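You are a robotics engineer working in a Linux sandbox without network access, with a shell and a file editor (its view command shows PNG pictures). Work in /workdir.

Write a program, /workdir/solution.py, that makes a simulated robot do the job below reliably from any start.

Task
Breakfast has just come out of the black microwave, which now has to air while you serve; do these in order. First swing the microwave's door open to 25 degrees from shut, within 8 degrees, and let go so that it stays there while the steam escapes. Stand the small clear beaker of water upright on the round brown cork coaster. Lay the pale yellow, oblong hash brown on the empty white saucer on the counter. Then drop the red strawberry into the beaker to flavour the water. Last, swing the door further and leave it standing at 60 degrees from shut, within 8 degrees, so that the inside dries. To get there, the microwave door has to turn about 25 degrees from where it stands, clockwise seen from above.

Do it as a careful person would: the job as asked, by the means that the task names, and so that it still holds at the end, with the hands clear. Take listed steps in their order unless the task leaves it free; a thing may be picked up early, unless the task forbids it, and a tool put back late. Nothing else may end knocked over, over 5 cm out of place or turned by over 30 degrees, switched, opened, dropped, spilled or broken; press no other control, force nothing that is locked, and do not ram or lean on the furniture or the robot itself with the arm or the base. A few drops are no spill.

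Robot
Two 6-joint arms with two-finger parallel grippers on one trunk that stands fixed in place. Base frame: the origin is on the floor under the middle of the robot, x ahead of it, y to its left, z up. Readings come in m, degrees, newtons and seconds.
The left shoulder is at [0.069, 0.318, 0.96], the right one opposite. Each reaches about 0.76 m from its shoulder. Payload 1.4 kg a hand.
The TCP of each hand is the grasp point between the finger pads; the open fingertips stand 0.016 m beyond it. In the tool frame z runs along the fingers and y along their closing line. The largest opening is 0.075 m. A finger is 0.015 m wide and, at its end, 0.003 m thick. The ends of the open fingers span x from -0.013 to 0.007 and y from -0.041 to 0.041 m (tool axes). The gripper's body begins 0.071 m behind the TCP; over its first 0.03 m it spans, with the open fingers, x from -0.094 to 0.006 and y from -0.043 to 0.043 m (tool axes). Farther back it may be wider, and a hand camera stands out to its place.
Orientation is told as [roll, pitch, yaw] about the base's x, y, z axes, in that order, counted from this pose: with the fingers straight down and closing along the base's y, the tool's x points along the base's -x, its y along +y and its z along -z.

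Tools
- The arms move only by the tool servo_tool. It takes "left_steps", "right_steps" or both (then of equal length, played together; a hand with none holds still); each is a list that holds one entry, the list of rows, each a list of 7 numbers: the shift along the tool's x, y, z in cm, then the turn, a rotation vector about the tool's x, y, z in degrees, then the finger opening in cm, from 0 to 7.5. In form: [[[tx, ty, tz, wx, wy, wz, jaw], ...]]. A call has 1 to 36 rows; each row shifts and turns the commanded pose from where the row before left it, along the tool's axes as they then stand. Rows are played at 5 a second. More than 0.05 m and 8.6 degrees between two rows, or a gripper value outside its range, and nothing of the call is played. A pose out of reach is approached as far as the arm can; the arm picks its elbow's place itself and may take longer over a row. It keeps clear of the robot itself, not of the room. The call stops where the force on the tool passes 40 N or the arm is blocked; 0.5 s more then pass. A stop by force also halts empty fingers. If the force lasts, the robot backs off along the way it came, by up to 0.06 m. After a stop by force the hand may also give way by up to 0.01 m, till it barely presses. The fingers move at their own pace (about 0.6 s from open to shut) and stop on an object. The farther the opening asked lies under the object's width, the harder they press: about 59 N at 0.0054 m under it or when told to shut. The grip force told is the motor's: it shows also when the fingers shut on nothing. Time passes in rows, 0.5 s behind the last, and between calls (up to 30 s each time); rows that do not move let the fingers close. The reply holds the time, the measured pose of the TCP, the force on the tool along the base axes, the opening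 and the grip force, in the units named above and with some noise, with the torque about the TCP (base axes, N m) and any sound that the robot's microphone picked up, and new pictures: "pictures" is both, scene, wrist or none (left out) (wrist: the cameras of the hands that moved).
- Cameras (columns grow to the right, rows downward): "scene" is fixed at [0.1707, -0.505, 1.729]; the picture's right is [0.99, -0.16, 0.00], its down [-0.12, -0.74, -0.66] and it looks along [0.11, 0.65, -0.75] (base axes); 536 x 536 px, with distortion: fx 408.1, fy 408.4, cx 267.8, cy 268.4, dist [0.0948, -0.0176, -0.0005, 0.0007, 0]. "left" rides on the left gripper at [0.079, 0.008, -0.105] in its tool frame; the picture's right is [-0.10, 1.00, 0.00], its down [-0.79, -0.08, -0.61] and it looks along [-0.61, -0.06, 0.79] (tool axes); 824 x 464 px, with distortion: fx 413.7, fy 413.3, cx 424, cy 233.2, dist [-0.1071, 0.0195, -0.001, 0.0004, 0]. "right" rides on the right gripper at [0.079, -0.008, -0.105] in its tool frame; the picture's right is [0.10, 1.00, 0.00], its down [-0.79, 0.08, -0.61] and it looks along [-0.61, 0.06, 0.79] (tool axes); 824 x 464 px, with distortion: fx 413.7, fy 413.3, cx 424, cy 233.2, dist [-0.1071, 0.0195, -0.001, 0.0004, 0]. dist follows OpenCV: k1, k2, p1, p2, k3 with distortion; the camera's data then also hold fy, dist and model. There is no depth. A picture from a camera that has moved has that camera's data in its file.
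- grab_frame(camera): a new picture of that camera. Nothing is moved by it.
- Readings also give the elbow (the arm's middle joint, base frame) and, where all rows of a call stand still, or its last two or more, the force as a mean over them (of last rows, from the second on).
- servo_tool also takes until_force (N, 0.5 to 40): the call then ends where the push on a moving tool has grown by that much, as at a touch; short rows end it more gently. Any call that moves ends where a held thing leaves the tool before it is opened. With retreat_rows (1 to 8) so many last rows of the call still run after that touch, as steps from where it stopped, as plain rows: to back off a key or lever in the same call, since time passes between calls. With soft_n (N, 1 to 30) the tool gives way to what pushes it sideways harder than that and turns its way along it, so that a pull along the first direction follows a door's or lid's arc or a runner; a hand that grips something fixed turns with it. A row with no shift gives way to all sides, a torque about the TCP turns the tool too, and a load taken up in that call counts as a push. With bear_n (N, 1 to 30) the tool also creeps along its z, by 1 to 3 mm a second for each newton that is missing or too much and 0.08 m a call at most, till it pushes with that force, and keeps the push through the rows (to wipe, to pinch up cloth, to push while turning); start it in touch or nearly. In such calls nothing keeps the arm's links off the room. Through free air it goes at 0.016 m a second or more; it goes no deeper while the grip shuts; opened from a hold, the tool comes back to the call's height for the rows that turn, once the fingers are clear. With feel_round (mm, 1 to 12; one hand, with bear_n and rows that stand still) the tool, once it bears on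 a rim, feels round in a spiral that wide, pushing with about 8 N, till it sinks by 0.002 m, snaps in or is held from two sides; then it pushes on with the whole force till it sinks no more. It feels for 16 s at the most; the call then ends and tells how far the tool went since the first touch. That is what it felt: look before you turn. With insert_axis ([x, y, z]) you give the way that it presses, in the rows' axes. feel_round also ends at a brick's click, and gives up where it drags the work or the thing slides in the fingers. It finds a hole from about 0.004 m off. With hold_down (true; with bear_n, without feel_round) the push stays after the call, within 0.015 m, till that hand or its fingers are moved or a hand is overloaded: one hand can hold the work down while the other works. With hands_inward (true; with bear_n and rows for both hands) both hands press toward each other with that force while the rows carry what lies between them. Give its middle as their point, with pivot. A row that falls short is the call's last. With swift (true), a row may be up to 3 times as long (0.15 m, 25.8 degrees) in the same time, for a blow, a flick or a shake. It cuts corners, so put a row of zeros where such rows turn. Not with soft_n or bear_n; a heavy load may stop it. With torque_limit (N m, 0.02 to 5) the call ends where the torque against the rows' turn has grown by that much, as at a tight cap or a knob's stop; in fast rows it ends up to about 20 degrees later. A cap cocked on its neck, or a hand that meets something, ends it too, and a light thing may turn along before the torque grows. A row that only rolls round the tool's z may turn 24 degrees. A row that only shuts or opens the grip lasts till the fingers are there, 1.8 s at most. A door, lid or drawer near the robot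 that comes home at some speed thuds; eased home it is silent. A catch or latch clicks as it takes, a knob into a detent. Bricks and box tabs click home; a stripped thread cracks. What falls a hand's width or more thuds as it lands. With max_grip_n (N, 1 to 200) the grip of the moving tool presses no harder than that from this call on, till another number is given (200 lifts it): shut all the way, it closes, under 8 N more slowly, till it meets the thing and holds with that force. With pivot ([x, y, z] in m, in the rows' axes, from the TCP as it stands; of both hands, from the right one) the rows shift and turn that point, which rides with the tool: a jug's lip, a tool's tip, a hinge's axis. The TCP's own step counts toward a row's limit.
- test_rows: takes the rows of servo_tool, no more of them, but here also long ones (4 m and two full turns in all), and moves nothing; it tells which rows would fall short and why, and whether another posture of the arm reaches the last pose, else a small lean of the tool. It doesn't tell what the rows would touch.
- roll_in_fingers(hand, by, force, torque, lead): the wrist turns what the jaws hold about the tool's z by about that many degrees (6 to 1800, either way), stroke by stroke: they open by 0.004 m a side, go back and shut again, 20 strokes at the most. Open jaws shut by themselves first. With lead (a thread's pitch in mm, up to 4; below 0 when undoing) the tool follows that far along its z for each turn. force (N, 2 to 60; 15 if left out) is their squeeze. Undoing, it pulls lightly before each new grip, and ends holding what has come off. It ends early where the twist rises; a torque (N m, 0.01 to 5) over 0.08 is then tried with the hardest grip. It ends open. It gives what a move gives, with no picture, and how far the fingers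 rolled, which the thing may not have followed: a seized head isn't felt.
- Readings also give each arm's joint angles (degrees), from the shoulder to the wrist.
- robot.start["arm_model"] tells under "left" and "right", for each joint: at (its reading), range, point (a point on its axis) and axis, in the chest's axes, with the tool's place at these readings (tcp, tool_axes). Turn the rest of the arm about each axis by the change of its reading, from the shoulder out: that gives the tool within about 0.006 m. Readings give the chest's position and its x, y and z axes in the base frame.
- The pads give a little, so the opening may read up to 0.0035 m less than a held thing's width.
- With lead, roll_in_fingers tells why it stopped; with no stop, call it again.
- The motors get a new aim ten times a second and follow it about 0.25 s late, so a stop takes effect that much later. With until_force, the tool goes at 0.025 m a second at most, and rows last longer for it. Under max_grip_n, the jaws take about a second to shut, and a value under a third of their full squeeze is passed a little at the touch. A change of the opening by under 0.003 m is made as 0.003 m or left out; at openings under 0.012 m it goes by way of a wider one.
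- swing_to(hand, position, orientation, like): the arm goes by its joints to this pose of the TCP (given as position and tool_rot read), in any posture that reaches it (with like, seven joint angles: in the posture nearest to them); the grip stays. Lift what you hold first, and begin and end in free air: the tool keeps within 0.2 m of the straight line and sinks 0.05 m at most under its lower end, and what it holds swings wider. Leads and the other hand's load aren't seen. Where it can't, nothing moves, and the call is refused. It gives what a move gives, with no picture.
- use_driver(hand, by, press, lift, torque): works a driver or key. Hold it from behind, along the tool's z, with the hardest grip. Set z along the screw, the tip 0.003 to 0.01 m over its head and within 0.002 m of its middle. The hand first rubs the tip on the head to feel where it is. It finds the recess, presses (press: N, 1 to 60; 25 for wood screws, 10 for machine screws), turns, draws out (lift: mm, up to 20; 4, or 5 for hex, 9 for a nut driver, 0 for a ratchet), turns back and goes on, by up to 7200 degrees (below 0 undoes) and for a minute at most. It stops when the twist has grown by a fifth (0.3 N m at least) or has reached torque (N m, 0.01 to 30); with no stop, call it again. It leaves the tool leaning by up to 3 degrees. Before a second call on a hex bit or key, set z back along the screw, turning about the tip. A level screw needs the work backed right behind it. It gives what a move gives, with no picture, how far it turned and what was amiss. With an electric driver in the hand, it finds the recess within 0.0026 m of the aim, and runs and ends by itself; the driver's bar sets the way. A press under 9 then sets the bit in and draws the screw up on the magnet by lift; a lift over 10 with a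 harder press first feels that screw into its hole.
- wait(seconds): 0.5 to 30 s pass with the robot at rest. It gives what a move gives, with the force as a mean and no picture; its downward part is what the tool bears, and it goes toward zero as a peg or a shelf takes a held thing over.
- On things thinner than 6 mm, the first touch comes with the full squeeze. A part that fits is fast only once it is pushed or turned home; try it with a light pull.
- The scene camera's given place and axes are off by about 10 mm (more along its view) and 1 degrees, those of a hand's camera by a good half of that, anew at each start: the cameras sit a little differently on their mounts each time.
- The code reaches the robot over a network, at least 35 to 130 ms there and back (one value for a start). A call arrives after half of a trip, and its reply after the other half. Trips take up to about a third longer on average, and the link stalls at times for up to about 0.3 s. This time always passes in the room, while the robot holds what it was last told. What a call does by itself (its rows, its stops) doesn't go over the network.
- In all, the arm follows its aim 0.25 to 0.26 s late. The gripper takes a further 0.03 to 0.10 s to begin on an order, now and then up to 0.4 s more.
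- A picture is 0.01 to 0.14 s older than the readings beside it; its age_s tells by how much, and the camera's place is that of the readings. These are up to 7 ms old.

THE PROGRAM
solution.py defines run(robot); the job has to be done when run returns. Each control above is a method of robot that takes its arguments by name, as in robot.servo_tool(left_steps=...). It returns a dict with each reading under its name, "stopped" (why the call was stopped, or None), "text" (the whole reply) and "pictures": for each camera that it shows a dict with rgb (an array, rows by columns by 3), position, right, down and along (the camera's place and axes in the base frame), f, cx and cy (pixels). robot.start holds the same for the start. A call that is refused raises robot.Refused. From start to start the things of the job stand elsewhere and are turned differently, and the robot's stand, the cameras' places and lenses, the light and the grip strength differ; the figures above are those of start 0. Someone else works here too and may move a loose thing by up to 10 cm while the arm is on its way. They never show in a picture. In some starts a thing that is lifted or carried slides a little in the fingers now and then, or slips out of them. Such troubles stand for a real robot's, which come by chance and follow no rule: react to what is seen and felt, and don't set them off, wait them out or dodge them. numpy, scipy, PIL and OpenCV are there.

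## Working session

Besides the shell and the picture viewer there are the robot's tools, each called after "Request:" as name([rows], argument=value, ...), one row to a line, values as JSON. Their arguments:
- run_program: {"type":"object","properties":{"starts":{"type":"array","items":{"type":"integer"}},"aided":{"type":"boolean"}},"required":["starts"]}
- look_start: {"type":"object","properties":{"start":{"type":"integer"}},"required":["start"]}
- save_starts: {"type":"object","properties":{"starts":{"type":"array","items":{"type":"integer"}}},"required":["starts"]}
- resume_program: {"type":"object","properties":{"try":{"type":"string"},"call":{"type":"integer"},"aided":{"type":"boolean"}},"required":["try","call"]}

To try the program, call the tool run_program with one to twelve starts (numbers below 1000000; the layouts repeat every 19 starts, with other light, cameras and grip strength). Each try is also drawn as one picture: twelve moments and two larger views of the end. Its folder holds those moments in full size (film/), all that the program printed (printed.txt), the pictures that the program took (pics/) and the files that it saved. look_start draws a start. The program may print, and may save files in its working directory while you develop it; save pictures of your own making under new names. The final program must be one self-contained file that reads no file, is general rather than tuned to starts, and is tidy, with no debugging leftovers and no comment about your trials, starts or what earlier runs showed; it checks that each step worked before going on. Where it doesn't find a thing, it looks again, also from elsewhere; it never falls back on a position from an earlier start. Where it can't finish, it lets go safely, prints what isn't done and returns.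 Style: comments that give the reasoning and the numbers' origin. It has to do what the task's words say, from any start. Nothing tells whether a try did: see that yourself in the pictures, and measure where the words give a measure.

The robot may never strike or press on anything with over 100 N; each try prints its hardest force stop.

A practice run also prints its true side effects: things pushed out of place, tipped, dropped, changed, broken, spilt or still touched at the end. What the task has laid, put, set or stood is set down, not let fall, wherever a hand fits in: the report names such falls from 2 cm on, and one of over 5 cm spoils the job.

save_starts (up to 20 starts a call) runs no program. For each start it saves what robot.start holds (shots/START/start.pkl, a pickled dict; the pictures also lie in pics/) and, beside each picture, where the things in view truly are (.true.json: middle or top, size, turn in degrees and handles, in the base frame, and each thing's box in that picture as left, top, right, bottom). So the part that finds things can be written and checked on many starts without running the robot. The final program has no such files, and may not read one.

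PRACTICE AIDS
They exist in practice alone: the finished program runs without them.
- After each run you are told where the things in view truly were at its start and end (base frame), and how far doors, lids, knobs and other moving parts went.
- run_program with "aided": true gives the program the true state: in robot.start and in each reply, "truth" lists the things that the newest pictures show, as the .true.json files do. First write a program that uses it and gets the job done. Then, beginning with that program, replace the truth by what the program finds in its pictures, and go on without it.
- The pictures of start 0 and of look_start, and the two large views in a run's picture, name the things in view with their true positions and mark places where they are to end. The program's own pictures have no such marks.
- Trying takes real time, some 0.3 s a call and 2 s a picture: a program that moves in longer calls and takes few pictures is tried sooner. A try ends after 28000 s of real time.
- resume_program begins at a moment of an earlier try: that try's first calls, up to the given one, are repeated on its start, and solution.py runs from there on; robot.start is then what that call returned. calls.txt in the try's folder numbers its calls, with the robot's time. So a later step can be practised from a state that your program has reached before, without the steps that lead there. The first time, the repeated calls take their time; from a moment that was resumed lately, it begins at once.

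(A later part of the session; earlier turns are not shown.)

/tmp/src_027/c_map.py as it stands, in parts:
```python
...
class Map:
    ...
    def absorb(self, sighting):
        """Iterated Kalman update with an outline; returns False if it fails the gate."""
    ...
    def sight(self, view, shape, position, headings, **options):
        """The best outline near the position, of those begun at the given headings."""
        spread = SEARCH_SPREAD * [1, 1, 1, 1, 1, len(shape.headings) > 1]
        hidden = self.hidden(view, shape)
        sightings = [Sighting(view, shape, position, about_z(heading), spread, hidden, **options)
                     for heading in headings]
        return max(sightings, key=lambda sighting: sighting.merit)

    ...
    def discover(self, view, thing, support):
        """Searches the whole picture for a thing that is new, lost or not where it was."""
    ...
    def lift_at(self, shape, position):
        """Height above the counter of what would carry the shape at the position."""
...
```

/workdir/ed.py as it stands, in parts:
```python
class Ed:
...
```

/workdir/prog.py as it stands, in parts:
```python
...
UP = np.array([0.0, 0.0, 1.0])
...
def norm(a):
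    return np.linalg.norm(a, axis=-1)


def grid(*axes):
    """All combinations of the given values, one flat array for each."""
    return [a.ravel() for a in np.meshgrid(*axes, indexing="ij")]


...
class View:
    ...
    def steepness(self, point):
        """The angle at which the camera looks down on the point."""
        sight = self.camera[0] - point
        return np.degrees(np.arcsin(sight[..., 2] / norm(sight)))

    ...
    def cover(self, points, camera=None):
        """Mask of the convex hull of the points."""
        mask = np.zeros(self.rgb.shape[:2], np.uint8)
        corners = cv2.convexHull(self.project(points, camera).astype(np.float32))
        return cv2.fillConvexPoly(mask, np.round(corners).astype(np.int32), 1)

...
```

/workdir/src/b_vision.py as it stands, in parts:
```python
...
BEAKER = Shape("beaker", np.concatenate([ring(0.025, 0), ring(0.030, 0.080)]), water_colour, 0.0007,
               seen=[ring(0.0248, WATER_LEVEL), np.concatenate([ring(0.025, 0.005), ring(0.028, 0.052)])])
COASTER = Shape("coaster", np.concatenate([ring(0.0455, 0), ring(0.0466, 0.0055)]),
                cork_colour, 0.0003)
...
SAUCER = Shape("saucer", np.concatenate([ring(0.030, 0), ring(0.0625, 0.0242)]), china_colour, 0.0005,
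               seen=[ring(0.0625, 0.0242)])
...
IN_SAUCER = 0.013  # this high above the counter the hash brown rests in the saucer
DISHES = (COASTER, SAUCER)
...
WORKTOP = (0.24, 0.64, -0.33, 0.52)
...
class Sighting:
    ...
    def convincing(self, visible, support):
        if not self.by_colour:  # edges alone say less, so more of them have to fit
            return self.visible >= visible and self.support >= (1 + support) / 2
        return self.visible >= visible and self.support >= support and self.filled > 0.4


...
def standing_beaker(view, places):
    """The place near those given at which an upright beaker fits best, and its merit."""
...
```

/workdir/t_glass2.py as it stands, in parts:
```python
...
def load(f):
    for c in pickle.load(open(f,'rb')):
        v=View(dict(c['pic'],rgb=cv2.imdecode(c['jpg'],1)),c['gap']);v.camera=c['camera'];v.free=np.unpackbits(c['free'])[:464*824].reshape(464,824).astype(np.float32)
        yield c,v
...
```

```bash
cd /workdir && cat src/f_job.py
```

```text
# ---------------------------------------------------------------------------------- job

@dataclass
class Grip:
    """How a thing is taken and where it goes."""
    pinch: tuple  # the point of the tool that comes to lie over the thing's origin,
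    height: float  # this high, or as much higher as keeps the fingertips off the counter
    width: float  # the opening on the thing
    opening: float  # the opening on the way to it
    release: float  # and to let it go
    force: float
    hover: float  # from this far back the fingertips pass over it
    onto: Shape  # what it is put on or in
    rest: float  # the height of its foot over the counter when it is let go
    tips: float  # the least height of the fingertips over that
    above: float  # how much higher it arrives, to clear the rim of its goal
    # The holds to choose from, the best of each first: the hand's heading from the thing's,
    # a skew added to that, tilt, lean, and a shift along the thing.
    turns: tuple
    skews: tuple
    tilts: tuple
    leans: tuple = (0,)
    shifts: tuple = (0,)


TIP_CLEARANCE = 0.003  # of the fingertips over the counter: twice the error left after looking
GRIPS = {
    # Held well above its centre of mass, the beaker hangs upright by itself.
    BEAKER: Grip(pinch=(0, 0, 0), height=0.056, width=0.059, opening=WIDE_OPEN, release=WIDE_OPEN,
                 force=15, hover=0.075, onto=COASTER, rest=COASTER.height, tips=0, above=0.035,
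                 turns=tuple(range(0, 360, 12)), skews=(0,), tilts=(30, 20, 10, 40, 48)),
    # Soft food keeps a dent from 7 N on. Both are taken across, where they are widest.
    HASH_BROWN: Grip(pinch=(0, 0, 0.010), height=0.008, width=0.054, opening=0.068, release=0.063,
                     force=2.2, hover=0.036, onto=SAUCER, rest=IN_SAUCER, tips=0, above=0.025,
                     turns=(0, 180), skews=(0, 8, -8, 16, -16),
                     tilts=(10, 0, 5, 15, 20, 25, 30, 38, 46, -5, -10, -20),
                     leans=(0, 6, -6), shifts=(0, 0.01, -0.01)),
    # Fingertips that open inside the beaker would wedge in it, so they stay above its rim.
    STRAWBERRY: Grip(pinch=(-0.002, 0, 0.006), height=0.0155, width=0.033, opening=0.055, release=0.041,
                     force=1.5, hover=0.045, onto=BEAKER, rest=COASTER.height + BEAKER.height,
                     tips=0.011, above=0.016,
                     turns=(0, 180), skews=(0, 12, -12, 24, -24, 36, -36),
                     tilts=(10, 0, 20, 30, 40, 48, -10), leans=(0, 10, -10, 18, -18)),
}

# Poses (x, y, z, heading, tilt) in front of the counter and 0.2 m above it. From the first
# ones the cameras see the whole worktop and the microwave; at the others an arm waits.
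SURVEY = {"left": ((0.24, 0.42, 1.05, 25, 33), (0.25, 0.36, 1.05, 12, 28), (0.25, 0.32, 1.04, 0, 16),
                   (0.28, 0.20, 1.05, -10, 14), (0.28, 0.05, 1.05, -30, 16)),
          "right": ((0.28, -0.15, 1.05, 20, 14), (0.28, 0.0, 1.05, 30, 20), (0.28, -0.02, 1.04, 0, 22))}
PARKING = {"left": ((0.24, 0.31, 1.04, 0, 18), (0.24, 0.25, 1.05, -15, 18)),
           "right": ((0.24, -0.26, 1.04, 10, 18), (0.24, -0.21, 1.05, 20, 18))}
HANDLE_OPENING, HANDLE_FORCE = 0.042, 40  # the catch may take up to 40 N
HANDLE_RELEASE = 0.027  # a finger that opened farther might nudge the door behind the bar
# From this height the fingers clear the beaker, wherever it may have been put.
SEARCH_HEIGHT = 0.125
AWKWARD = 7  # the cost of a hold that leaves only about 0.007 of room
ATTEMPTS = 8


def listed(poses):
    return [(np.array(pose[:3]), hand_axes(*pose[3:])) for pose in poses]


def tips_above(pose, opening, height):
    """The tool poses, raised if need be to keep the fingertips at this height."""
    corners = block([-0.005, -opening / 2, 0.016], [0.007, opening / 2, 0.016])
    lowest = pose[0][..., 2] + (pose[1][..., 2, :] @ corners.T).min(axis=-1)
    return pose[0] + np.multiply.outer(np.maximum(height - lowest, 0), UP), pose[1]


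def cheapest(cost, count):
    """Indices of the count lowest finite costs."""
    order = np.argsort(cost)[:count]
    return order[np.isfinite(cost[order])]


class Job:
    def __init__(self, robot):
        self.world = Map()
        self.room = Room(self.world)
        self.left, self.right = self.hands = [Hand(robot, name, self.room) for name in ("left", "right")]
        self.left.other, self.right.other = self.right, self.left
        self.tried = []  # the tool poses of the holds begun in the present step

    def repetition(self, poses):
        """A cost that makes a second attempt differ from the first, if another hold is as good."""
        return sum(1.5 * np.exp(-(way_length(tried, poses) / 0.04) ** 2) for tried in self.tried)

    # -------------------------------------------------------------------------- looking

    def look(self, hand, shot=None):
        """Takes a picture and updates the map and the pose of what the hand holds."""
        read, picture, gap = shot or hand.photograph()
        view = self.world.open_view(hand.side, read, hand.mount, picture, gap)
        if hand.load:
            self.check_load(hand, view)
        self.world.take_in(view)
        if self.room.clutter and not hand.load and view.matched:
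            self.room.clutter.carve(view)
        return view

    def survey(self):
        """Finds the cameras' mounts, the things, the microwave and the clutter."""
        for hand in self.hands:
            hand.set_jaw(WIDE_OPEN)
            hand.move(raised(hand.pose, max(0.97 - hand.pose[0][2], 0)), step=TRAVEL)
        self.park(self.right)
        views = []
        for hand in self.hands:
            shots = []
            for pose in listed(SURVEY[hand.name]):
                hand.travel([pose])
                shots.append(hand.photograph())
            for pose in listed(PARKING[hand.name]) + listed(SURVEY[hand.name]):
                if hand.find_mount(shots):
                    break
                hand.travel([(pose[0] + [0.04, 0, 0], pose[1])])  # more counter behind the tips
                shots.append(hand.photograph())
            views += [self.look(hand, shot) for shot in shots]
            self.park(hand)
        # The early pictures carve the clutter with what is known of the arms' errors by now.
        self.room.clutter = Clutter(self.world)
        state = self.world.state.copy()
        for slots in self.world.arm_slots.values():
            state[slots[-6:]] = 0
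        for view in views:
            view.camera = view.camera_at(state)
            self.room.clutter.carve(view)
        return True

    def park(self, hand):
        spots = listed(PARKING[hand.name])
        if min(way_length(hand.pose, spot) for spot in spots) > 0.03:
            hand.travel(spots)

    def nearest_hand(self, point):
        return min(self.hands, key=lambda hand: norm((hand.pose[0] - point)[:2]) - 0.5 * hand.side * point[1])

    def viewpoints(self, hand, point, tilts):
        """Reachable poses, the best first, that point the fingers at the point from afar."""
        heading, tilt, distance = grid(range(-100, 101, 20), tilts, (0.13, 0.16, 0.2))
        axes = hand_axes(heading, tilt)
        position = point - distance[:, None] * axes[..., 2]
        cost = hand.strain(position, axes) + 3 * way_length(hand.pose, (position, axes))
        cost += 0.04 * abs(tilt - tilts[0])  # the first tilt shows most, which outweighs the way
        return [(position[index], axes[index]) for index in cheapest(cost, 60)]

    def inspect(self, hand, point, found, tilts=(0, 15, 30), views=3):
        """Looks at the point from different sides till found() holds."""
        self.park(hand.other)
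        poses = self.viewpoints(hand, point, tilts)
        for _ in range(views):
            if not poses:
                break
            taken = poses[hand.travel(poses[:6])]
            self.look(hand)
            if found():
                return True
            poses = [pose for pose in poses if norm(turn_between(pose[1], taken[1])) > 0.55]
        return False

    def find(self, thing):
        """Makes sure that the map holds the thing, searching the worktop if it doesn't."""
        if thing.located:
            return
        for hand in self.hands:
            hand.rise(SEARCH_HEIGHT)
        last = self.world.place(thing.shape)
        if last[:2].any() and self.inspect(self.nearest_hand(last), last, lambda: thing.located):
            return
        for hand in self.hands:
            self.park(hand.other)
            for shift, swing in ((0, 0), (0.04, 12)):  # the fingers hide other parts the second time
                for position, axes in listed(SURVEY[hand.name]):
                    try:
                        hand.travel([(position + [shift, 0, 0], about_z(swing) @ axes)])
                    except Trouble:
                        continue
                    self.look(hand)
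                    if thing.located:
                        return
        raise Trouble(f"the {thing.name} is nowhere to be seen")

    # ------------------------------------------------------------------------- the door

    def handle_poses(self, angle, aside, tilt, height):
        """Tool poses on the handle; aside is 0 when facing the door, 90 from its free edge."""
        hinge, _ = self.world.pose(OVEN)
        heading = self.world.heading(self.world.oven) - angle
        position = hinge + about_z(heading) @ HANDLE_AT + np.multiply.outer(height, UP)
        return position, hand_axes(heading + aside, tilt)

    def door_plans(self, hand, target):
        """Ways to hold the handle from the door's angle to the target, the best first."""
        aside, slide, tilt, height = grid(range(-20, 111, 10), range(-30, 31, 15),
                                          (55, 65, 75, 85), (0.14, 0.17, 0.195))
        # The round bar lets the hand slide about it, but the less the better.
        cost = (slide / 30) ** 2 + ((tilt - 80) / 40) ** 2
        start = self.world.door_angle
        if start < 5:  # the catch is pulled open best from straight in front
            cost += (aside / 50) ** 2
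        cost += self.repetition(self.handle_poses(np.full(len(cost), start), aside, tilt, height))
        for share, back in ((0, 0), (1, 0), (0.5, 0), (0, 0.06), (1, 0.05)):
            live = np.isfinite(cost)
            angle = start + share * (target - start)
            poses = self.handle_poses(np.full(live.sum(), angle), (aside + share * slide)[live],
                                      tilt[live], height[live])
            cost[live] += 0.4 * hand.strain(*backed_off(poses, back), gap=HANDLE_OPENING,
                                            without=[HANDLE], door_angles=angle)
        return [(aside[i], slide[i], tilt[i], height[i]) for i in cheapest(cost, 8)]

    def see_door(self, hand):
        oven = self.world.oven
        self.find(oven)
        if not oven.fresh:
            position, axes = self.world.pose(HANDLE)
            if not self.inspect(hand, position + axes @ HANDLE_AT + 0.14 * UP,
                                lambda: oven.fresh, tilts=(60, 45, 75)):
                self.world.doubt_door(self.world.door_angle, 15)
                raise Trouble("the door's handle is not where it should be")

    def pull_door(self, hand, target):
        world = self.world
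        plans = self.door_plans(hand, target)
        if not plans:  # no one hold lasts all the way; the next attempt goes on from half way
            target = (world.door_angle + target) / 2
            plans = self.door_plans(hand, target)
        self.park(hand.other)
        hand.set_jaw(WIDE_OPEN, max_grip_n=HANDLE_FORCE)
        aside, slide, tilt, height = plans[hand.travel(
            [backed_off(self.handle_poses(world.door_angle, plan[0], *plan[2:]), 0.06) for plan in plans])]
        self.tried.append(self.handle_poses(world.door_angle, aside, tilt, height))
        self.look(hand)
        if not world.oven.fresh:
            # While it is shut, the oven can be searched for afresh.
            world.oven.known = world.door_doubt() > 0
            hand.move(backed_off(hand.pose, 0.05))
            raise Trouble("the door's handle is not in front of the hand")
        hand.set_jaw(HANDLE_OPENING)
        start = world.door_angle
        on_handle = self.handle_poses(start, aside, tilt, height)
        hand.move(backed_off(on_handle, 0.025))
        hand.settle(0.002)
        try:
            hand.move(on_handle, until_force=TOUCH_FORCE)
            hand.set_jaw(0)
            if not 0.008 < hand.gap < 0.02:
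                raise Trouble("the fingers missed the door's handle")
            shares = np.linspace(0, 1, int(abs(target - start) / 1.2) + 3)
            shares = 0.5 - 0.5 * np.cos(np.pi * shares)
            arc = self.handle_poses(start + shares * (target - start), aside + shares * slide,
                                    np.full(len(shares), tilt), np.full(len(shares), height))
            hand.play(*world.read_pose(hand.side, *arc))
        finally:
            # The door stands where the hand is now, unless the bar slipped out on the way.
            hinge, axes = world.pose(OVEN)
            reach = (hand.pose[0] - hinge) @ axes
            angle = np.degrees(np.arctan2(-reach[0], -reach[1]) - np.arctan2(-HANDLE_AT[0], -HANDLE_AT[1]))
            world.doubt_door(max(angle, 0), 2 if hand.gap > 0.008 else 15)
            hand.set_jaw(HANDLE_RELEASE if hand.jaw == 0 else hand.jaw)
            hand.move(backed_off(hand.pose, 0.05))
            hand.set_jaw(WIDE_OPEN)
        self.look(hand)

    def swing_door(self, target):
        """One attempt; True once the door is seen to stand within 4 of the 8 degrees allowed."""
        hand = self.left
        self.find(self.world.oven)
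        if abs(self.world.door_angle - target) > 4:
            self.pull_door(hand, target)
        self.see_door(hand)
        return abs(self.world.door_angle - target) <= 4

    # ------------------------------------------------------------------ the loose things

    def grasp_poses(self, shape, turns, skews, tilts, leans, shifts):
        grip = GRIPS[shape]
        place, turned = self.world.pose(shape)
        axes = hand_axes(heading_of(turned) + turns + skews, tilts, leans)
        position = place + np.multiply.outer(shifts, turned[:, 0]) + grip.height * UP - axes @ grip.pinch
        return tips_above((position, axes), grip.opening, place[2] + TIP_CLEARANCE)

    def load_after(self, shape, plan, pose):
        """How the thing lies in fingers that shut at the pose: centred and square to them."""
        turns, _, tilts, _, _ = plan
        position = (self.world.place(shape) - pose[0]) @ pose[1] * [1, 0, 1]
        return shape, position, hand_axes(turns, tilts).T

    def goal_of(self, shape):
        """Where the thing's foot is to be when it is let go."""
        grip = GRIPS[shape]
        return self.world.place(grip.onto) * [1, 1, 0] + (self.world.level + grip.rest) * UP

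    @staticmethod
< truncated lines 296-345 >
...  (0.3, backed_off(poses, grip.hover))):
                live = np.isfinite(cost)
                cost[live] += weight * hand.strain(pose[0][live], pose[1][live], **around)
            for index in cheapest(cost, 30):
                pose = poses[0][index], poses[1][index]
                load = self.load_after(shape, holds[:, index], pose)
                releases = self.release_plans(hand, load, self.goal_of(shape), pose[1])[2]
                total = cost[index] + min(releases.min(), self.regrasp_cost(shape))
                if np.isfinite(total):
                    plans.append((total, hand, holds[:, index]))
        return sorted(plans, key=lambda plan: plan[0])

    def choose_holds(self, shape):
        """The hand that is to take the thing, and its best holds."""
        thing, place = self.world.things[shape], self.world.place(shape)
        for hand in self.hands:  # the plans count on the idle arm being out of the way
            if hand.pose[0][1] * hand.side < 0.2:
                self.park(hand)
        plans = self.grasp_plans(shape)

        def easy():
            plans[:] = self.grasp_plans(shape) if thing.known else []
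            return not thing.known or plans and plans[0][0] < AWKWARD

        # Pictures from above carve away what only seems to be in the way.
        if not plans or plans[0][0] > AWKWARD and not self.tried:
            self.inspect(self.nearest_hand(place), place, easy)
        if not plans:
            thing.known = thing.fresh  # what doesn't show from nearby is searched for anew
            raise Trouble(f"no hand can take the {shape.name} where it was")
        taker = plans[0][1]
        return taker, [hold for _, hand, hold in plans if hand is taker][:6]

    def under(self, point):
        """The things that the point lies on or in."""
        return [thing.shape for thing in self.world.standing()
                if point[2] > self.world.level + 0.002
                and norm((point - self.world.place(thing.shape))[:2]) < thing.shape.radius]

    def pick_up(self, shape):
        """Takes the thing and returns the hand; looks twice on the way, for it may be moved."""
        world, grip, thing = self.world, GRIPS[shape], self.world.things[shape]
        hand, plans = self.choose_holds(shape)
        self.park(hand.other)
        holds = [self.grasp_poses(shape, *plan) for plan in plans]
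        try:
            plan = plans[hand.travel([backed_off(hold, grip.hover) for hold in holds])]
        except Trouble:
            self.tried += holds
            raise
        hand.set_jaw(grip.opening, max_grip_n=NO_GRIP_LIMIT)
        planned = grasp = self.grasp_poses(shape, *plan)
        self.tried.append(grasp)
        try:
            for back, allowed in ((grip.hover / 2, 0.012), (0, 0.005), (0, 0.004)):
                self.look(hand)
                if not (thing.fresh if allowed > 0.004 else thing.known):
                    thing.known = False
                    raise Trouble(f"the {shape.name} is not in front of the hand")
                planned, grasp = grasp, self.grasp_poses(shape, *plan)
                if norm(grasp[0] - planned[0]) > allowed or norm(turn_between(grasp[1], planned[1])) > 0.2:
                    raise Trouble(f"the {shape.name} has been moved")
                goal = backed_off(grasp, back)
                hand.move(goal, until_force=TOUCH_FORCE)
                hand.settle()
            load = self.load_after(shape, plan, hand.pose)
            if shape is BEAKER:
                hand.grasp_firmly(grip.force)
            else:
                hand.grasp_gently(grip.width, grip.force)
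            if not grip.width - 0.009 < hand.gap < grip.width + 0.012:
                raise Trouble(f"the fingers did not close on the {shape.name}")
        except Trouble as trouble:
            if isinstance(trouble, Blocked):  # holds like this one are the last to be tried again
                self.tried += [grasp] * 4
            hand.set_jaw(grip.opening)
            depth = (planned[0] - hand.pose[0]) @ hand.pose[1][:, 2]
            hand.move(backed_off(hand.pose, max(grip.hover - depth, 0)))
            hand.set_jaw(WIDE_OPEN)
            raise
        hand.load = load
        thing.held = thing.handled = True
        return hand

    def check_load(self, hand, view):
        """Measures how the load lies in the fingers, and hides it from the map."""
        shape, position, axes = hand.load
        tcp, tool = hand.pose
        if shape is BEAKER:
            position, axes = hanging_beaker(view, tcp, tool, position, axes)
        else:
            position, axes = hanging_food(view, tcp, tool, *hand.load)
        hand.load = shape, position, axes
        outline = view.cover(shape.points @ (tool @ axes).T + tcp + tool @ position)
        view.free = view.free * (1 - cv2.dilate(outline, np.ones((7, 7))))

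    def holds(self, hand):
        return hand.gap > GRIPS[hand.load[0]].width - 0.012

    def look_with_load(self, hand):
        if self.holds(hand):
            self.look(hand)
        if not self.holds(hand):
            raise Trouble(f"the {hand.load[0].name} slipped out of the fingers")

    def unload(self, hand, spread):
        """Enters the load in the map where it is now, or under there."""
        shape, position, axes = hand.load
        tcp, tool = hand.pose
        thing, place = self.world.things[shape], tcp + tool @ position
        self.world.put(thing, place, heading_of(tool @ axes), spread)
        thing.lift, thing.fresh, hand.load = self.world.lift_at(shape, place), False, None

    def let_go(self, hand, release):
        """Lowers the load to the release pose, opens and draws back."""
        shape = hand.load[0]
        grip = GRIPS[shape]
        hand.move(raised(release, 0.008))
        hand.settle()
        # 3 mm too low, which the soft joints take up, so that it rests before it is let go.
        # But pushed up in the pads, the hash brown would make the fingers shut further.
        hand.move(raised(release, 0.002 if shape is HASH_BROWN else -0.003), step=0.004)
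        self.unload(hand, 0.008)
        hand.set_jaw(grip.release)
        hand.sag = np.zeros(6)
        hand.move(backed_off(release, grip.hover))
        hand.set_jaw(WIDE_OPEN)
        if hand.gap < WIDE_OPEN - 0.005:  # the fingers are wedged in the beaker: put it back
            hand.move(raised(release, -0.003), step=0.004)
            hand.set_jaw(0.015, max_grip_n=NO_GRIP_LIMIT)
            hand.move(raised(release, grip.hover))
            hand.set_jaw(WIDE_OPEN)

    def carry(self, hand, goal):
        """Brings the load over the goal and looks; returns the cost of the release planned."""
        turns, pitches, cost = self.release_plans(hand, hand.load, goal, hand.pose[1])
        plans, above = cheapest(cost, 6), GRIPS[hand.load[0]].above
        taken = hand.travel([raised(self.release_poses(hand.load, goal, turns[index], pitches[index]), above)
                             for index in plans])
        hand.settle(0.003)
        self.look_with_load(hand)
        return cost[plans[taken]]

    def release_below(self, hand, goal, planned):
        """The release pose straight under the hand; None if the last look has shifted it
        away from there, or so that it leaves much less room than was planned."""
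        turns, pitches, cost = self.release_plans(hand, hand.load, goal, hand.pose[1])
        positions, axes = self.release_poses(hand.load, goal, turns, pitches)
        index = np.argmin(norm(turn_between(axes, hand.pose[1])))
        way = positions[index] - hand.pose[0]
        if norm(way[:2]) < 0.012 and way[2] < -0.008 and cost[index] < planned + 2:
            return positions[index], axes[index]
        return None

    def look_around(self, hand, thing):
        """Looks for the thing past the load, which is kept level, from farther back."""
        position, axes = hand.pose
        behind = axes @ [1, 0, -1] * [1, 1, 0]  # the camera's side
        behind /= norm(behind)
        for back, swing in ((0.05, 25), (0.05, -25), (0.11, 25), (0.11, -25)):
            turned = about_z(swing)
            goal = position + back * turned @ behind + 0.02 * UP, turned @ axes
            if np.isfinite(hand.strain(goal[0][None], goal[1][None])[0]) and hand.route(goal):
                hand.travel([goal])
                self.look_with_load(hand)
                if thing.fresh:
                    return
        raise Trouble(f"the {thing.name} is not to be seen past the {hand.load[0].name}")

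    def lift(self, hand):
        hand.move(raised(hand.pose, max(GRIPS[hand.load[0]].above, 0.025)))
        hand.settle(0.004, allowed=2 * MOVE_ERROR)  # the joints give under the new weight
        self.look_with_load(hand)

    def set_down(self, hand):
        """Carries the load to its goal, makes sure that this is still there, and lets go."""
        shape = hand.load[0]
        onto = self.world.things[GRIPS[shape].onto]
        just_seen = False  # from beside it, for the load may hide it from straight above
        for _ in range(5):
            try:
                if onto.known:
                    planned = self.carry(hand, self.goal_of(shape))
                if not (onto.fresh or onto.known and just_seen):
                    self.look_around(hand, onto)
                    just_seen = True
                elif release := self.release_below(hand, self.goal_of(shape), planned):
                    return self.let_go(hand, release)
            except Blocked:  # the load may have slid down and touched early
                if not hand.load:
                    return
                self.tried.append(hand.pose)
                self.look_with_load(hand)
        raise Trouble(f"the {onto.name} is not under the hand")

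    def put_aside(self, hand, origin):
        """Sets the load down on a free spot of the counter near where it was taken from."""
        world, shape = self.world, hand.load[0]
        x, y = grid(np.arange(0.35, 0.51, 0.025), np.arange(-0.2, 0.3, 0.025))
        spots = np.stack([x, y, world.level + 0 * x], axis=-1)
        spots = spots[self.room.distance(spots + 0.003 * UP, [], world.door_angle)[0] > shape.radius + 0.02]
        spots = np.array([origin, *spots])
        cost = [self.release_plans(hand, hand.load, spot, hand.pose[1])[2].min() for spot in spots]
        for spot in spots[cheapest(cost + 10 * norm(spots - origin), 6)]:
            try:
                for _ in range(2):
                    if release := self.release_below(hand, spot, self.carry(hand, spot)):
                        return self.let_go(hand, release)
            except Trouble:
                if not hand.load or not self.holds(hand):
                    return

    def recover(self, hand, origin):
        """After trouble with a load: empties the hand and looks where the thing is now."""
        thing = self.world.things[hand.load[0]]
        hand.set_jaw(0)  # shuts on nothing if the load is gone
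        if self.holds(hand):
            self.put_aside(hand, origin)
        if hand.load and not self.holds(hand):
            self.unload(hand, 0.02)
            hand.rise(SEARCH_HEIGHT)
            hand.set_jaw(WIDE_OPEN)
        if not hand.load:
            self.confirm(hand, thing)

    def confirm(self, hand, thing):
        """Looks at a thing that has left the fingers till it is seen, wherever that is."""
        place = self.world.place(thing.shape)
        if thing.shape is STRAWBERRY:  # it lies in the beaker, or else has to be found anew
            thing.known = False

        def found():
            return thing.fresh or thing.held

        self.look(hand)
        if not found() and not self.inspect(hand, place, found):
            thing.known = False

    def at_goal(self, shape):
        world, thing = self.world, self.world.things[shape]
        if shape is STRAWBERRY:
            return thing.held
        # The beaker's foot is wholly on the coaster up to 0.021 from the middle.
        return thing.known and norm((world.place(shape) - self.goal_of(shape))[:2]) < 0.018

    def serve(self, shape):
        """One attempt; True once the thing is seen at its goal."""
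        for thing in self.world.things.values():
            self.find(thing)
        if self.at_goal(shape):
            return True
        origin, regrasp = self.world.place(shape), self.regrasp_cost(shape)
        hand = self.pick_up(shape)
        try:
            self.lift(hand)
            if self.release_plans(hand, hand.load, self.goal_of(shape), hand.pose[1])[2].min() > regrasp:
                raise Trouble(f"this hold leaves too little room, so the {shape.name} is taken anew")
            self.set_down(hand)
        except Trouble:
            if hand.load:
                self.recover(hand, origin)
            raise
        self.confirm(hand, self.world.things[shape])
        return self.at_goal(shape)

    # ------------------------------------------------------------------------ the whole

    def put_back(self):
        """Serves again what has since been seen away from its goal."""
        return all(self.serve(shape) for shape in (BEAKER, HASH_BROWN)
                   if self.world.things[shape].known and not self.at_goal(shape))

    def attempt(self, step):
        self.tried = []
        for _ in range(ATTEMPTS):
            try:
                if step():
                    return True
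            except Trouble as trouble:
                print("Trouble:", trouble)
                if any(hand.load for hand in self.hands):
                    return False
        return False

    def finish(self):
        """Leaves the hands open and clear of everything."""
        for hand in self.hands:
            try:
                if hand.load:  # no planned way was left, so it is lowered till it rests
                    tcp, tool = hand.pose
                    foot = (tcp + tool @ hand.load[1])[2] - self.world.level
                    try:
                        hand.move(raised(hand.pose, -foot), step=0.004, until_force=TOUCH_FORCE)
                    finally:
                        self.unload(hand, 0.02)
                        hand.set_jaw(WIDE_OPEN)
                hand.rise(SEARCH_HEIGHT)
            except Trouble as trouble:
                print("Trouble:", trouble)


def run(robot):
    job = Job(robot)
    steps = [("the look round", job.survey),
             ("the door at 25 degrees", lambda: job.swing_door(25)),
             ("the beaker on the coaster", lambda: job.serve(BEAKER)),
             ("the hash brown on the saucer", lambda: job.serve(HASH_BROWN)),
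             ("the strawberry in the beaker", lambda: job.put_back() and job.serve(STRAWBERRY)),
             ("the door at 60 degrees", lambda: job.put_back() and job.swing_door(60))]
    for index, (name, step) in enumerate(steps):
        if not job.attempt(step):
            print("Not done:", ", ".join(name for name, _ in steps[index:]))
            break
    job.finish()
```

```bash
cd /workdir && cat > tmp_a.py <<'EOF'
from ed import Ed
e=Ed('c_map.py')
e('''    def follow(self, view, thing):
''','''    def sight_glass(self, view, x, y, merit):
        """The beaker by its edges alone, if it fits that well near a point of this grid.

        Its colour is no help where it mirrors the strawberry or stands before something dark.
        """
        places = np.stack(grid(x, y, [self.level]), axis=-1)
        place, fit = standing_beaker(view, places + np.multiply.outer(self.lift_at(BEAKER, places), UP))
        if fit < merit:
            return None
        sighting = self.sight(view, BEAKER, place, [0], by_colour=False, reach=5)
        return sighting if sighting.visible >= 0.35 and sighting.support >= 0.4 else None

    def follow(self, view, thing):
''')
e('''            thing.fresh = shaded.convincing(0.35, 0.6) and self.absorb(shaded)
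        return sighting
''','''            thing.fresh = shaded.convincing(0.35, 0.6) and self.absorb(shaded)
        if not thing.fresh and shape is BEAKER:
            x, y = self.place(shape)[:2, None] + np.arange(-0.009, 0.01, 0.003)
            glass = self.sight_glass(view, x, y, 0.48)
            thing.fresh = bool(glass) and self.absorb(glass)
        return sighting
''')
e('''    def discover(self, view, thing, support):
        """Searches the whole picture for a thing that is new, lost or not where it was."""
''','''    def discover(self, view, thing, lost):
        """Searches the whole picture for a thing that is new, lost or not where it was."""
''')
e('''        sightings = [sighting for sighting in sightings if sighting.convincing(0.7, support)]
        if not sightings:
            return
        best = max(sightings, key=lambda sighting: sighting.merit)
''','''        # It takes more to move a thing whose place isn't seen empty.
        sightings = [sighting for sighting in sightings if sighting.convincing(0.7, 0.72 if lost else 0.85)]
        best = max(sightings, key=lambda sighting: sighting.merit, default=None)
        if not best and lost and shape is BEAKER:
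            best = self.sight_glass(view, np.arange(*WORKTOP[:2], 0.004), np.arange(*WORKTOP[2:], 0.004), 0.66)
        if not best:
            return
''')
e('''        for dish, reach, height in ((COASTER, COASTER.radius, COASTER.height),
                                    (SAUCER, 0.04, IN_SAUCER)):
            if shape not in DISHES and self.things[dish].known \\
                    and norm((position - self.place(dish))[:2]) < reach:
                return height
        return 0.0
''','''        lift = 0 * position[..., 2]
        for dish, reach, height in ((COASTER, COASTER.radius, COASTER.height), (SAUCER, 0.04, IN_SAUCER)):
            if shape not in DISHES and self.things[dish].known:
                lift = np.maximum(lift, height * (norm((position - self.place(dish))[..., :2]) < reach))
        return lift
''')
e('''            if not thing.fresh:  # it takes more to move a thing whose place isn't seen empty
                self.discover(view, thing, 0.72 if thing in missed or not thing.known else 0.85)
''','''            if not thing.fresh:
                self.discover(view, thing, thing in missed or not thing.known)
''')
EOF
python tmp_a.py && python build.py && cat build.py && cat src/z_dev.py | head -120; ls /tmp/glass_*.pkl | wc -l; cat t_glass2.py
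```

```text
import glob,sys
parts=[f for f in sorted(glob.glob('/workdir/src/[a-y]_*.py'))]
def text(dev,tail=True):
    s='\n\n'.join(open(f).read().rstrip('\n')+'\n' for f in parts+(['/workdir/src/z_dev.py'] if dev and tail else []))
    if dev:
        for a,b in (('        view.matched = True','        view.matched = True; view.sightings.append(sighting)'),('        self.matched = False','        self.sightings = []; self.matched = False'),('    best = max(fits,','    view.held = best = max(fits,'),('    if fit < 0.45:','    view.held = type("S", (), dict(visible=1, support=fit))\n    if fit < 0.45:'),('        surprise = weights','        sighting.surprise = surprise = weights'),('        share = (red * water)','        view.redness = share = (red * water)')):
            assert s.count(a)==1,a
            s=s.replace(a,b)
    return s
open('/workdir/prog.py','w').write(text(True,False))
if len(sys.argv)>1: open('/workdir/solution.py','w').write(text(sys.argv[1]=='dev'))
# ------------------------------------------------------------ development logging (not final)
import pickle, time, traceback
np.set_printoptions(precision=4, suppress=True, linewidth=200)
_LOG = []; _SNAP = []; _F = None; _T = {}; _N = [0]; _JOB = []
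_NAME = {'cork coaster': COASTER, 'side saucer': SAUCER, 'hash brown': HASH_BROWN, 'strawberry': STRAWBERRY, 'water beaker': BEAKER}
def _log(*a):
    print(*a, file=_F, flush=True)
def _pic(c): return dict(c, rgb=cv2.imencode('.png', np.array(c['rgb']))[1].tobytes())
def _pack(r): return dict(r, pictures={k: _pic(c) for k, c in (r.get('pictures') or {}).items()})
class _Proxy:
    def __init__(s, r): s.r = r; s.start = r.start; s.Refused = r.Refused; s.n = 0; s.note(r.start)
    def note(s, r):
        for t in r.get('truth') or []: _T[t['name']] = t
    def servo_tool(s, **kw):
        h = 'left' if 'left_steps' in kw else 'right'; rows = np.array(kw[h + '_steps'][0])
        r = s.r.servo_tool(**kw); s.n += 1; s.note(r); _LOG.append((kw, _pack(r)))
        extra = [l for l in r['text'].split('\n') if 'reach' in l or not l.startswith(('left', 'right', 'time', 'chest', 'truth'))]
        hand = [x for x in _JOB[0].hands if x.name == h][0]
        p = np.array(r[h + '_position'])
        _log(' #%d t%.1f %s n%d jaw%.1f' % (s.n, r['time'], h[0], len(rows), rows[-1, 6]), p, 'err', ((p - hand.wanted[0]) * 1000).round(1), '%.1f' % np.degrees(norm(turn_between(hand.wanted[1], Rotation.from_euler('xyz', r[h + '_tool_rot'], degrees=True).as_matrix() @ FINGERS_DOWN))), 'F', r[h + '_force'], 'gap', r[h + '_finger_gap'], r[h + '_grip_force'],
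             {k: v for k, v in kw.items() if 'steps' not in k and k != 'pictures'} or '', r['stopped'] or '', ' / '.join(extra)[:200])
        return r
def _draw(view, m, held):
    im = np.array(view.picture['rgb']).copy()
    for sh in [t.shape for t in m.standing()] + ([HANDLE, DOOR] if m.oven.known else []):
        P = m.points(sh)
        if view.depth(P).min() > .02: cv2.polylines(im, [(cv2.convexHull(view.project(P).astype(np.float32)) * 16).astype(np.int32)], True, (0, 255, 255), 1, cv2.LINE_AA, 4)
    for s in view.sightings + held:
        for e in getattr(s, 'edges', []): cv2.circle(im, tuple(int(x) for x in e * 16), 20, (255, 0, 255) if s in held else (0, 255, 0), -1, cv2.LINE_AA, 4)
    cv2.drawContours(im, cv2.findContours((view.free < .5).astype('uint8'), cv2.RETR_LIST, cv2.CHAIN_APPROX_SIMPLE)[0], -1, (255, 0, 0), 1)
    cv2.putText(im, str(_N[0]), (5, 25), 0, .9, (255, 255, 0), 2)
    cv2.imwrite('ov_%02d.jpg' % _N[0], im[..., ::-1], [1, 88])
_look = Job.look
def _look2(self, hand, shot=None):
    m = self.world; shot = shot or hand.photograph()
    _SNAP.append(dict(state=m.state.copy(), cov=m.covariance.copy(), things={t.name: {k: v for k, v in vars(t).items() if k != 'shape'} for t in [*m.things.values(), m.oven]}, looked=dict(m.looked_from), colour=dict(m.counter_colour),
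                      side=hand.side, mount=hand.mount, load=hand.load and (hand.load[0].name, *hand.load[1:]), shot=(shot[0], _pic(shot[1]), shot[2]), truth=dict(_T)))
    view = _look(self, hand, shot); _N[0] += 1
    held = [view.held] if hasattr(view, 'held') else []
    _draw(view, m, held)
    err = {sh: ((m.place(sh)[:2] - _T[n]['centre'][:2] - (about_z(_T[n]['yaw'])[:2, 0] * .0046 if sh is STRAWBERRY else 0)) * 1000).round().astype(int).tolist() for n, sh in _NAME.items() if n in _T}
    _log('LOOK', _N[0], hand.name[0], 'lev %.4f door %.1f' % (m.level, m.door_angle), ' '.join('%s v%.1f s%.2f f%.1f x%.0f%s|' % (s.shape.name[:4], s.visible, s.support, s.filled, s.surprise, err.get(s.shape, '')) for s in view.sightings),
         'LOST ' + str([t.name for t in m.things.values() if not t.known]) if not all(t.known for t in m.things.values()) else '',
         'HELD %s %s rot %s %s' % (hand.load[0].name, (hand.load[1] * 1000).round(1), np.degrees(turn_between(np.eye(3), hand.pose[1] @ hand.load[2])).round(), 'v%.1f s%.2f true %s' % (held[0].visible, held[0].support, [((np.array(_T[n]['centre']) - hand.pose[0] - hand.pose[1] @ (hand.load[1] + hand.load[2] @ (sh.points.min(0) + sh.points.max(0)) / 2)) * 1000).round() for n, sh in _NAME.items() if sh is hand.load[0] and n in _T])) if hand.load else '')
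    view.sightings = []; view.__dict__.pop('held', None)
    return view
Job.look = _look2
def _wrap(cls, name, show=lambda a: ''):
    f = getattr(cls, name)
    def g(self, *a, **k):
        _log('>>', name, show(a))
        try: return f(self, *a, **k)
        except Trouble as t: _log('!!', name, t); raise
    setattr(cls, name, g)
for _n in ('pull_door', 'set_down', 'let_go', 'inspect', 'see_door', 'look_around', 'put_aside', 'recover', 'confirm'): _wrap(Job, _n)
_wrap(Job, 'pick_up', lambda a: a[0].name)
_ib = Map.in_beaker
def _ib2(self, view):
    r = _ib(self, view); _log('RED %.3f' % view.redness); return r
Map.in_beaker = _ib2
_sj = Hand.set_jaw
def _sj2(self, o, **k):
    if o == 0 or self.jaw == 0:
        p, R = self.pose; y = R[:, 1]
        _log('JAW', o, self.name, 'true', p, 'h%.0f t%.0f lean%.0f' % (np.degrees(np.arctan2(-y[0], y[1])), np.degrees(np.arccos(-R[2, 2])), np.degrees(np.arcsin(y[2]))), 'z-level %.4f' % (p[2] - self.world.level))
    return _sj(self, o, **k)
Hand.set_jaw = _sj2
_init = Job.__init__
def _init2(self, robot):
    _init(self, robot); _JOB[:] = [self]
Job.__init__ = _init2
_run = run
def run(robot):
    global _F
    _F = open('log.txt', 'w'); _LOG.clear(); _SNAP.clear(); _N[0] = 0; _T.clear(); t0 = time.time()
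    try: _run(_Proxy(robot))
    except Exception:
        _log(traceback.format_exc()); print('CRASH', traceback.format_exc()[-300:])
    finally:
        pickle.dump((_pack(robot.start), _LOG, _SNAP), open('log.pkl', 'wb')); _log('END %.0fs' % (time.time() - t0)); _F.close()
_st = Hand.settle
def _st2(self, *a, **k):
    o = norm(self.read[0] - self.wanted[0])
    try: _st(self, *a, **k)
    finally: _log('SETTLE %.1f %.1f' % (o * 1000, norm(self.read[0] - self.wanted[0]) * 1000), 'load' if self.load else '')
Hand.settle = _st2
_gp = Job.grasp_plans
def _gp2(self, shape):
    p = _gp(self, shape); _log('PLAN', shape.name, *(('%.1f' % p[0][0], p[0][1].name, p[0][2]) if p else ('NONE',))); return p
Job.grasp_plans = _gp2
29
import sys,glob,pickle,time
from dev import *
from prog import *
def load(f):
    for c in pickle.load(open(f,'rb')):
        v=View(dict(c['pic'],rgb=cv2.imdecode(c['jpg'],1)),c['gap']);v.camera=c['camera'];v.free=np.unpackbits(c['free'])[:464*824].reshape(464,824).astype(np.float32)
        yield c,v
def agreement(v,D,curve):
    px=v.project(curve);st=np.gradient(px,axis=1);tw=2*np.arctan2(st[...,1],st[...,0]);w=norm(st)+1e-9
    al=v.sample(D[0],px)*np.cos(tw)+v.sample(D[1],px)*np.sin(tw)
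    return np.average(al,axis=1,weights=w),np.average(v.sample(v.free,px),axis=1,weights=w)
def parts(v,D,P,n=32):
    off=v.camera[0]-P;d=norm(off[:,:2]);R=np.swapaxes(about_z(np.degrees(np.arctan2(off[:,1],off[:,0]))),1,2)
    c=np.clip((.0235+.075*off[:,2])/d,0,1);s=np.sqrt(1-c*c);sh=np.linspace(.05,.95,n//3)
    side=lambda k:np.stack([np.outer(c,.0235+.006*sh),np.outer(k*s,.0235+.006*sh),np.outer(0*c+1,.08*sh)],-1)
    foot=np.roll(ring(.0235,.001,n),n//4,0)[:n//2]
    cs=[ring(.0248,WATER_LEVEL,n),ring(.0295,.08,n),foot,side(1),side(-1)]
    r=[agreement(v,D,P[:,None]+x@R) for x in cs]
    return np.array([a for a,b in r]).T,np.array([b for a,b in r]).T
W=np.array([.3,.3,.14,.13,.13])
def merit(v,D,P,n=32):
    a,b=parts(v,D,P,n);return (a@W)/np.maximum(b@W,.8),a,b@W
def refine(v,D,P):
    rnd=np.random.default_rng(0)
    for keep,sp in((60,.0015),(30,.0008),(10,.0004)):
        P=P[np.argsort(-merit(v,D,P)[0])[:keep]];P=np.concatenate([P,rnd.normal(np.repeat(P,8,0),[sp,sp,sp/2])])
    m,a,b=merit(v,D,P);i=m.argmax();return m[i],P[i],a[i],b[i]
if __name__=='__main__':
    out=[]
    for f in sorted(glob.glob('/tmp/glass_*.pkl'))[int(sys.argv[1])::2]:
        for c,v in load(f):
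            if c['n']%2 and c['n']>9: continue
            t0=time.time();D=edge_directions(v)
            x,y=grid(np.arange(.29,.64,.003),np.arange(-.33,.52,.003));P=np.stack([x,y,0*x+c['level']],-1)
            if c['coaster'] is not None: P[:,2]+=.0055*(norm((P-c['coaster'])[:,:2])<.0466)
            mid=P+.06*UP;ok=(v.sample(v.free,v.project(mid)[:,None])[:,0]>.5)&(v.depth(mid)>.06) if len(P)<32000 else np.concatenate([(v.sample(v.free,v.project(m_)[None])[0]>.5)&(v.depth(m_)>.06) for m_ in np.array_split(mid,2)])
            P=P[ok]
            if not len(P): continue
            m=np.concatenate([merit(v,D,q,16)[0] for q in np.array_split(P,4) if len(q)])
            near=norm((P-c['place'])[:,:2]) if c['place'] is not None else np.ones(len(P))
            r=dict(run=c['run'],n=c['n'],fresh=c['fresh'],held=c['held'],place=c['place'])
            for key,sel in(('true',near<.012),('false',near>.03)):
                r[key]=refine(v,D,P[sel][np.argsort(-m[sel])[:200]]) if sel.any() else None
            if c['place'] is not None: r['steep']=v.steepness(c['place']);r['dist']=norm(v.camera[0]-c['place'])
            r['t']=time.time()-t0;out.append(r)
    pickle.dump(out,open('/tmp/gres%s.pkl'%sys.argv[1],'wb'))
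```

```bash
cd /workdir && cat > t_glass4.py <<'EOF'
import sys,glob,pickle,time
from t_glass2 import load
from prog import *
out=[]
for f in sorted(glob.glob('/tmp/glass_*.pkl'))[int(sys.argv[1])::2]:
    for c,v in load(f):
        if c['n']%2 and c['n']>9: continue
        t0=time.time()
        x,y=grid(np.arange(*WORKTOP[:2],.004),np.arange(*WORKTOP[2:],.004));P=np.stack([x,y,0*x+c['level']],-1)
        if c['coaster'] is not None: P[:,2]+=.0055*(norm((P-c['coaster'])[:,:2])<.0466)
        near=norm((P-c['place'])[:,:2]) if c['place'] is not None else np.ones(len(P))
        r=dict(run=c['run'],n=c['n'],fresh=c['fresh'],held=c['held'],place=c['place'])
        for key,sel in(('true',near<.012),('false',near>.03)):
            r[key]=standing_beaker(v,P[sel]) if sel.any() else None
        if c['place'] is not None:
            r['steep']=v.steepness(c['place']);r['dist']=norm(v.camera[0]-c['place'])
            m=v.cover(BEAKER.points+c['place']);r['vis']=(m*v.free).sum()/max(m.sum(),1)*(m.sum()>200)*(m[[0,-1]].sum()+m[:,[0,-1]].sum()==0)
        r['t']=time.time()-t0;out.append(r)
pickle.dump(out,open('/tmp/gres%s.pkl'%sys.argv[1],'wb'))
EOF
(python t_glass4.py 0 & python t_glass4.py 1; wait) 2>&1 | tail; cat > t_glass5.py <<'EOF'
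import pickle,numpy as np
R=pickle.load(open('/tmp/gres0.pkl','rb'))+pickle.load(open('/tmp/gres1.pkl','rb'))
print(len(R),np.mean([r['t'] for r in R]))
T=[r for r in R if r['true'] and r['vis']>.75 and r['steep']>24 and r['true'][1]>0]
t=np.array([r['true'][1] for r in T]);print('true',len(t),np.percentile(t,[0,2,5,10,25,50,90]).round(2),'colour fresh',np.mean([r['fresh'] for r in T]).round(2))
print('low',[(r['run'][9:],r['n'],round(r['true'][1],2),round(r['steep']),round(r['dist'],2)) for r in sorted(T,key=lambda r:r['true'][1])[:14]])
print('not fresh',[(r['run'][9:],r['n'],round(r['true'][1],2)) for r in T if not r['fresh']])
F=[r for r in R if r['false'] and not r['held']];f=np.array([r['false'][1] for r in F]);print('false',len(f),np.percentile(f,[10,50,90,98,100]).round(2))
print('high',[(r['run'][9:],r['n'],round(r['false'][1],2),r['false'][0][:2].round(2).tolist()) for r in sorted(F,key=lambda r:-r['false'][1])[:10]])
e=np.array([r['true'][0]-r['place'] for r in T if r['true'][1]>.5])*1000;print('err',e.mean(0).round(1),e.std(0).round(1))
EOF
python t_glass5.py | sed 's/np.float64//g;s/np.float32//g'
```

```text
629 0.16167578181704959
true 209 [0.15 0.6  0.65 0.69 0.73 0.77 0.82] colour fresh 0.81
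low [('5711', 16, (0.15), 32, (0.36)), ('3811', 30, (0.53), 35, (0.26)), ('3811', 32, (0.54), 35, (0.26)), ('5714', 4, (0.55), 32, (0.55)), ('7606', 3, (0.59), 28, (0.6)), ('7614', 4, (0.61), 31, (0.55)), ('3808', 6, (0.61), 38, (0.44)), ('7618', 36, (0.61), 40, (0.4)), ('7618', 4, (0.63), 36, (0.49)), ('5706', 6, (0.65), 43, (0.41)), ('3818', 4, (0.65), 35, (0.48)), ('3811', 36, (0.65), 35, (0.44)), ('7618', 32, (0.66), 57, (0.25)), ('3808', 8, (0.66), 38, (0.4))]
not fresh [('3808', 3, (0.66)), ('3811', 30, (0.53)), ('3811', 32, (0.54)), ('3816', 3, (0.73)), ('3816', 4, (0.7)), ('3816', 5, (0.71)), ('3818', 3, (0.7)), ('3818', 4, (0.65)), ('5711', 4, (0.72)), ('5711', 5, (0.71)), ('5711', 16, (0.15)), ('5711', 24, (0.71)), ('5711', 26, (0.8)), ('5711', 30, (0.8)), ('5714', 4, (0.55)), ('7618', 3, (0.69)), ('7618', 4, (0.63)), ('7618', 28, (0.73)), ('7618', 30, (0.74)), ('7618', 32, (0.66)), ('7618', 34, (0.72)), ('7618', 36, (0.61)), ('7618', 38, (0.78)), ('7618', 42, (0.69)), ('1904', 3, (0.7)), ('3813', 3, (0.72)), ('3817', 3, (0.66)), ('5701', 3, (0.79)), ('5715', 4, (0.69)), ('5715', 6, (0.76)), ('7601', 3, (0.79)), ('7601', 4, (0.67)), ('7601', 5, (0.69)), ('7601', 6, (0.68)), ('7601', 7, (0.77)), ('7606', 3, (0.59)), ('7606', 4, (0.69)), ('7606', 5, (0.69)), ('7615', 4, (0.73))]
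false 597 [0.26 0.36 0.44 0.51 0.83]
high [('5711', 16, (0.83), [0.43, 0.13]), ('1904', 24, (0.63), [0.38, 0.28]), ('3817', 22, (0.61), [0.36, 0.24]), ('7603', 20, (0.6), [0.5, 0.17]), ('1903', 22, (0.59), [0.49, 0.17]), ('7606', 20, (0.57), [0.53, 0.07]), ('1902', 22, (0.55), [0.38, 0.23]), ('5715', 22, (0.55), [0.46, 0.18]), ('7606', 3, (0.55), [0.47, -0.13]), ('5718', 8, (0.52), [0.64, 0.08])]
err [-0.  -0.8  0.8] [2.2 2.4 1.3]
```

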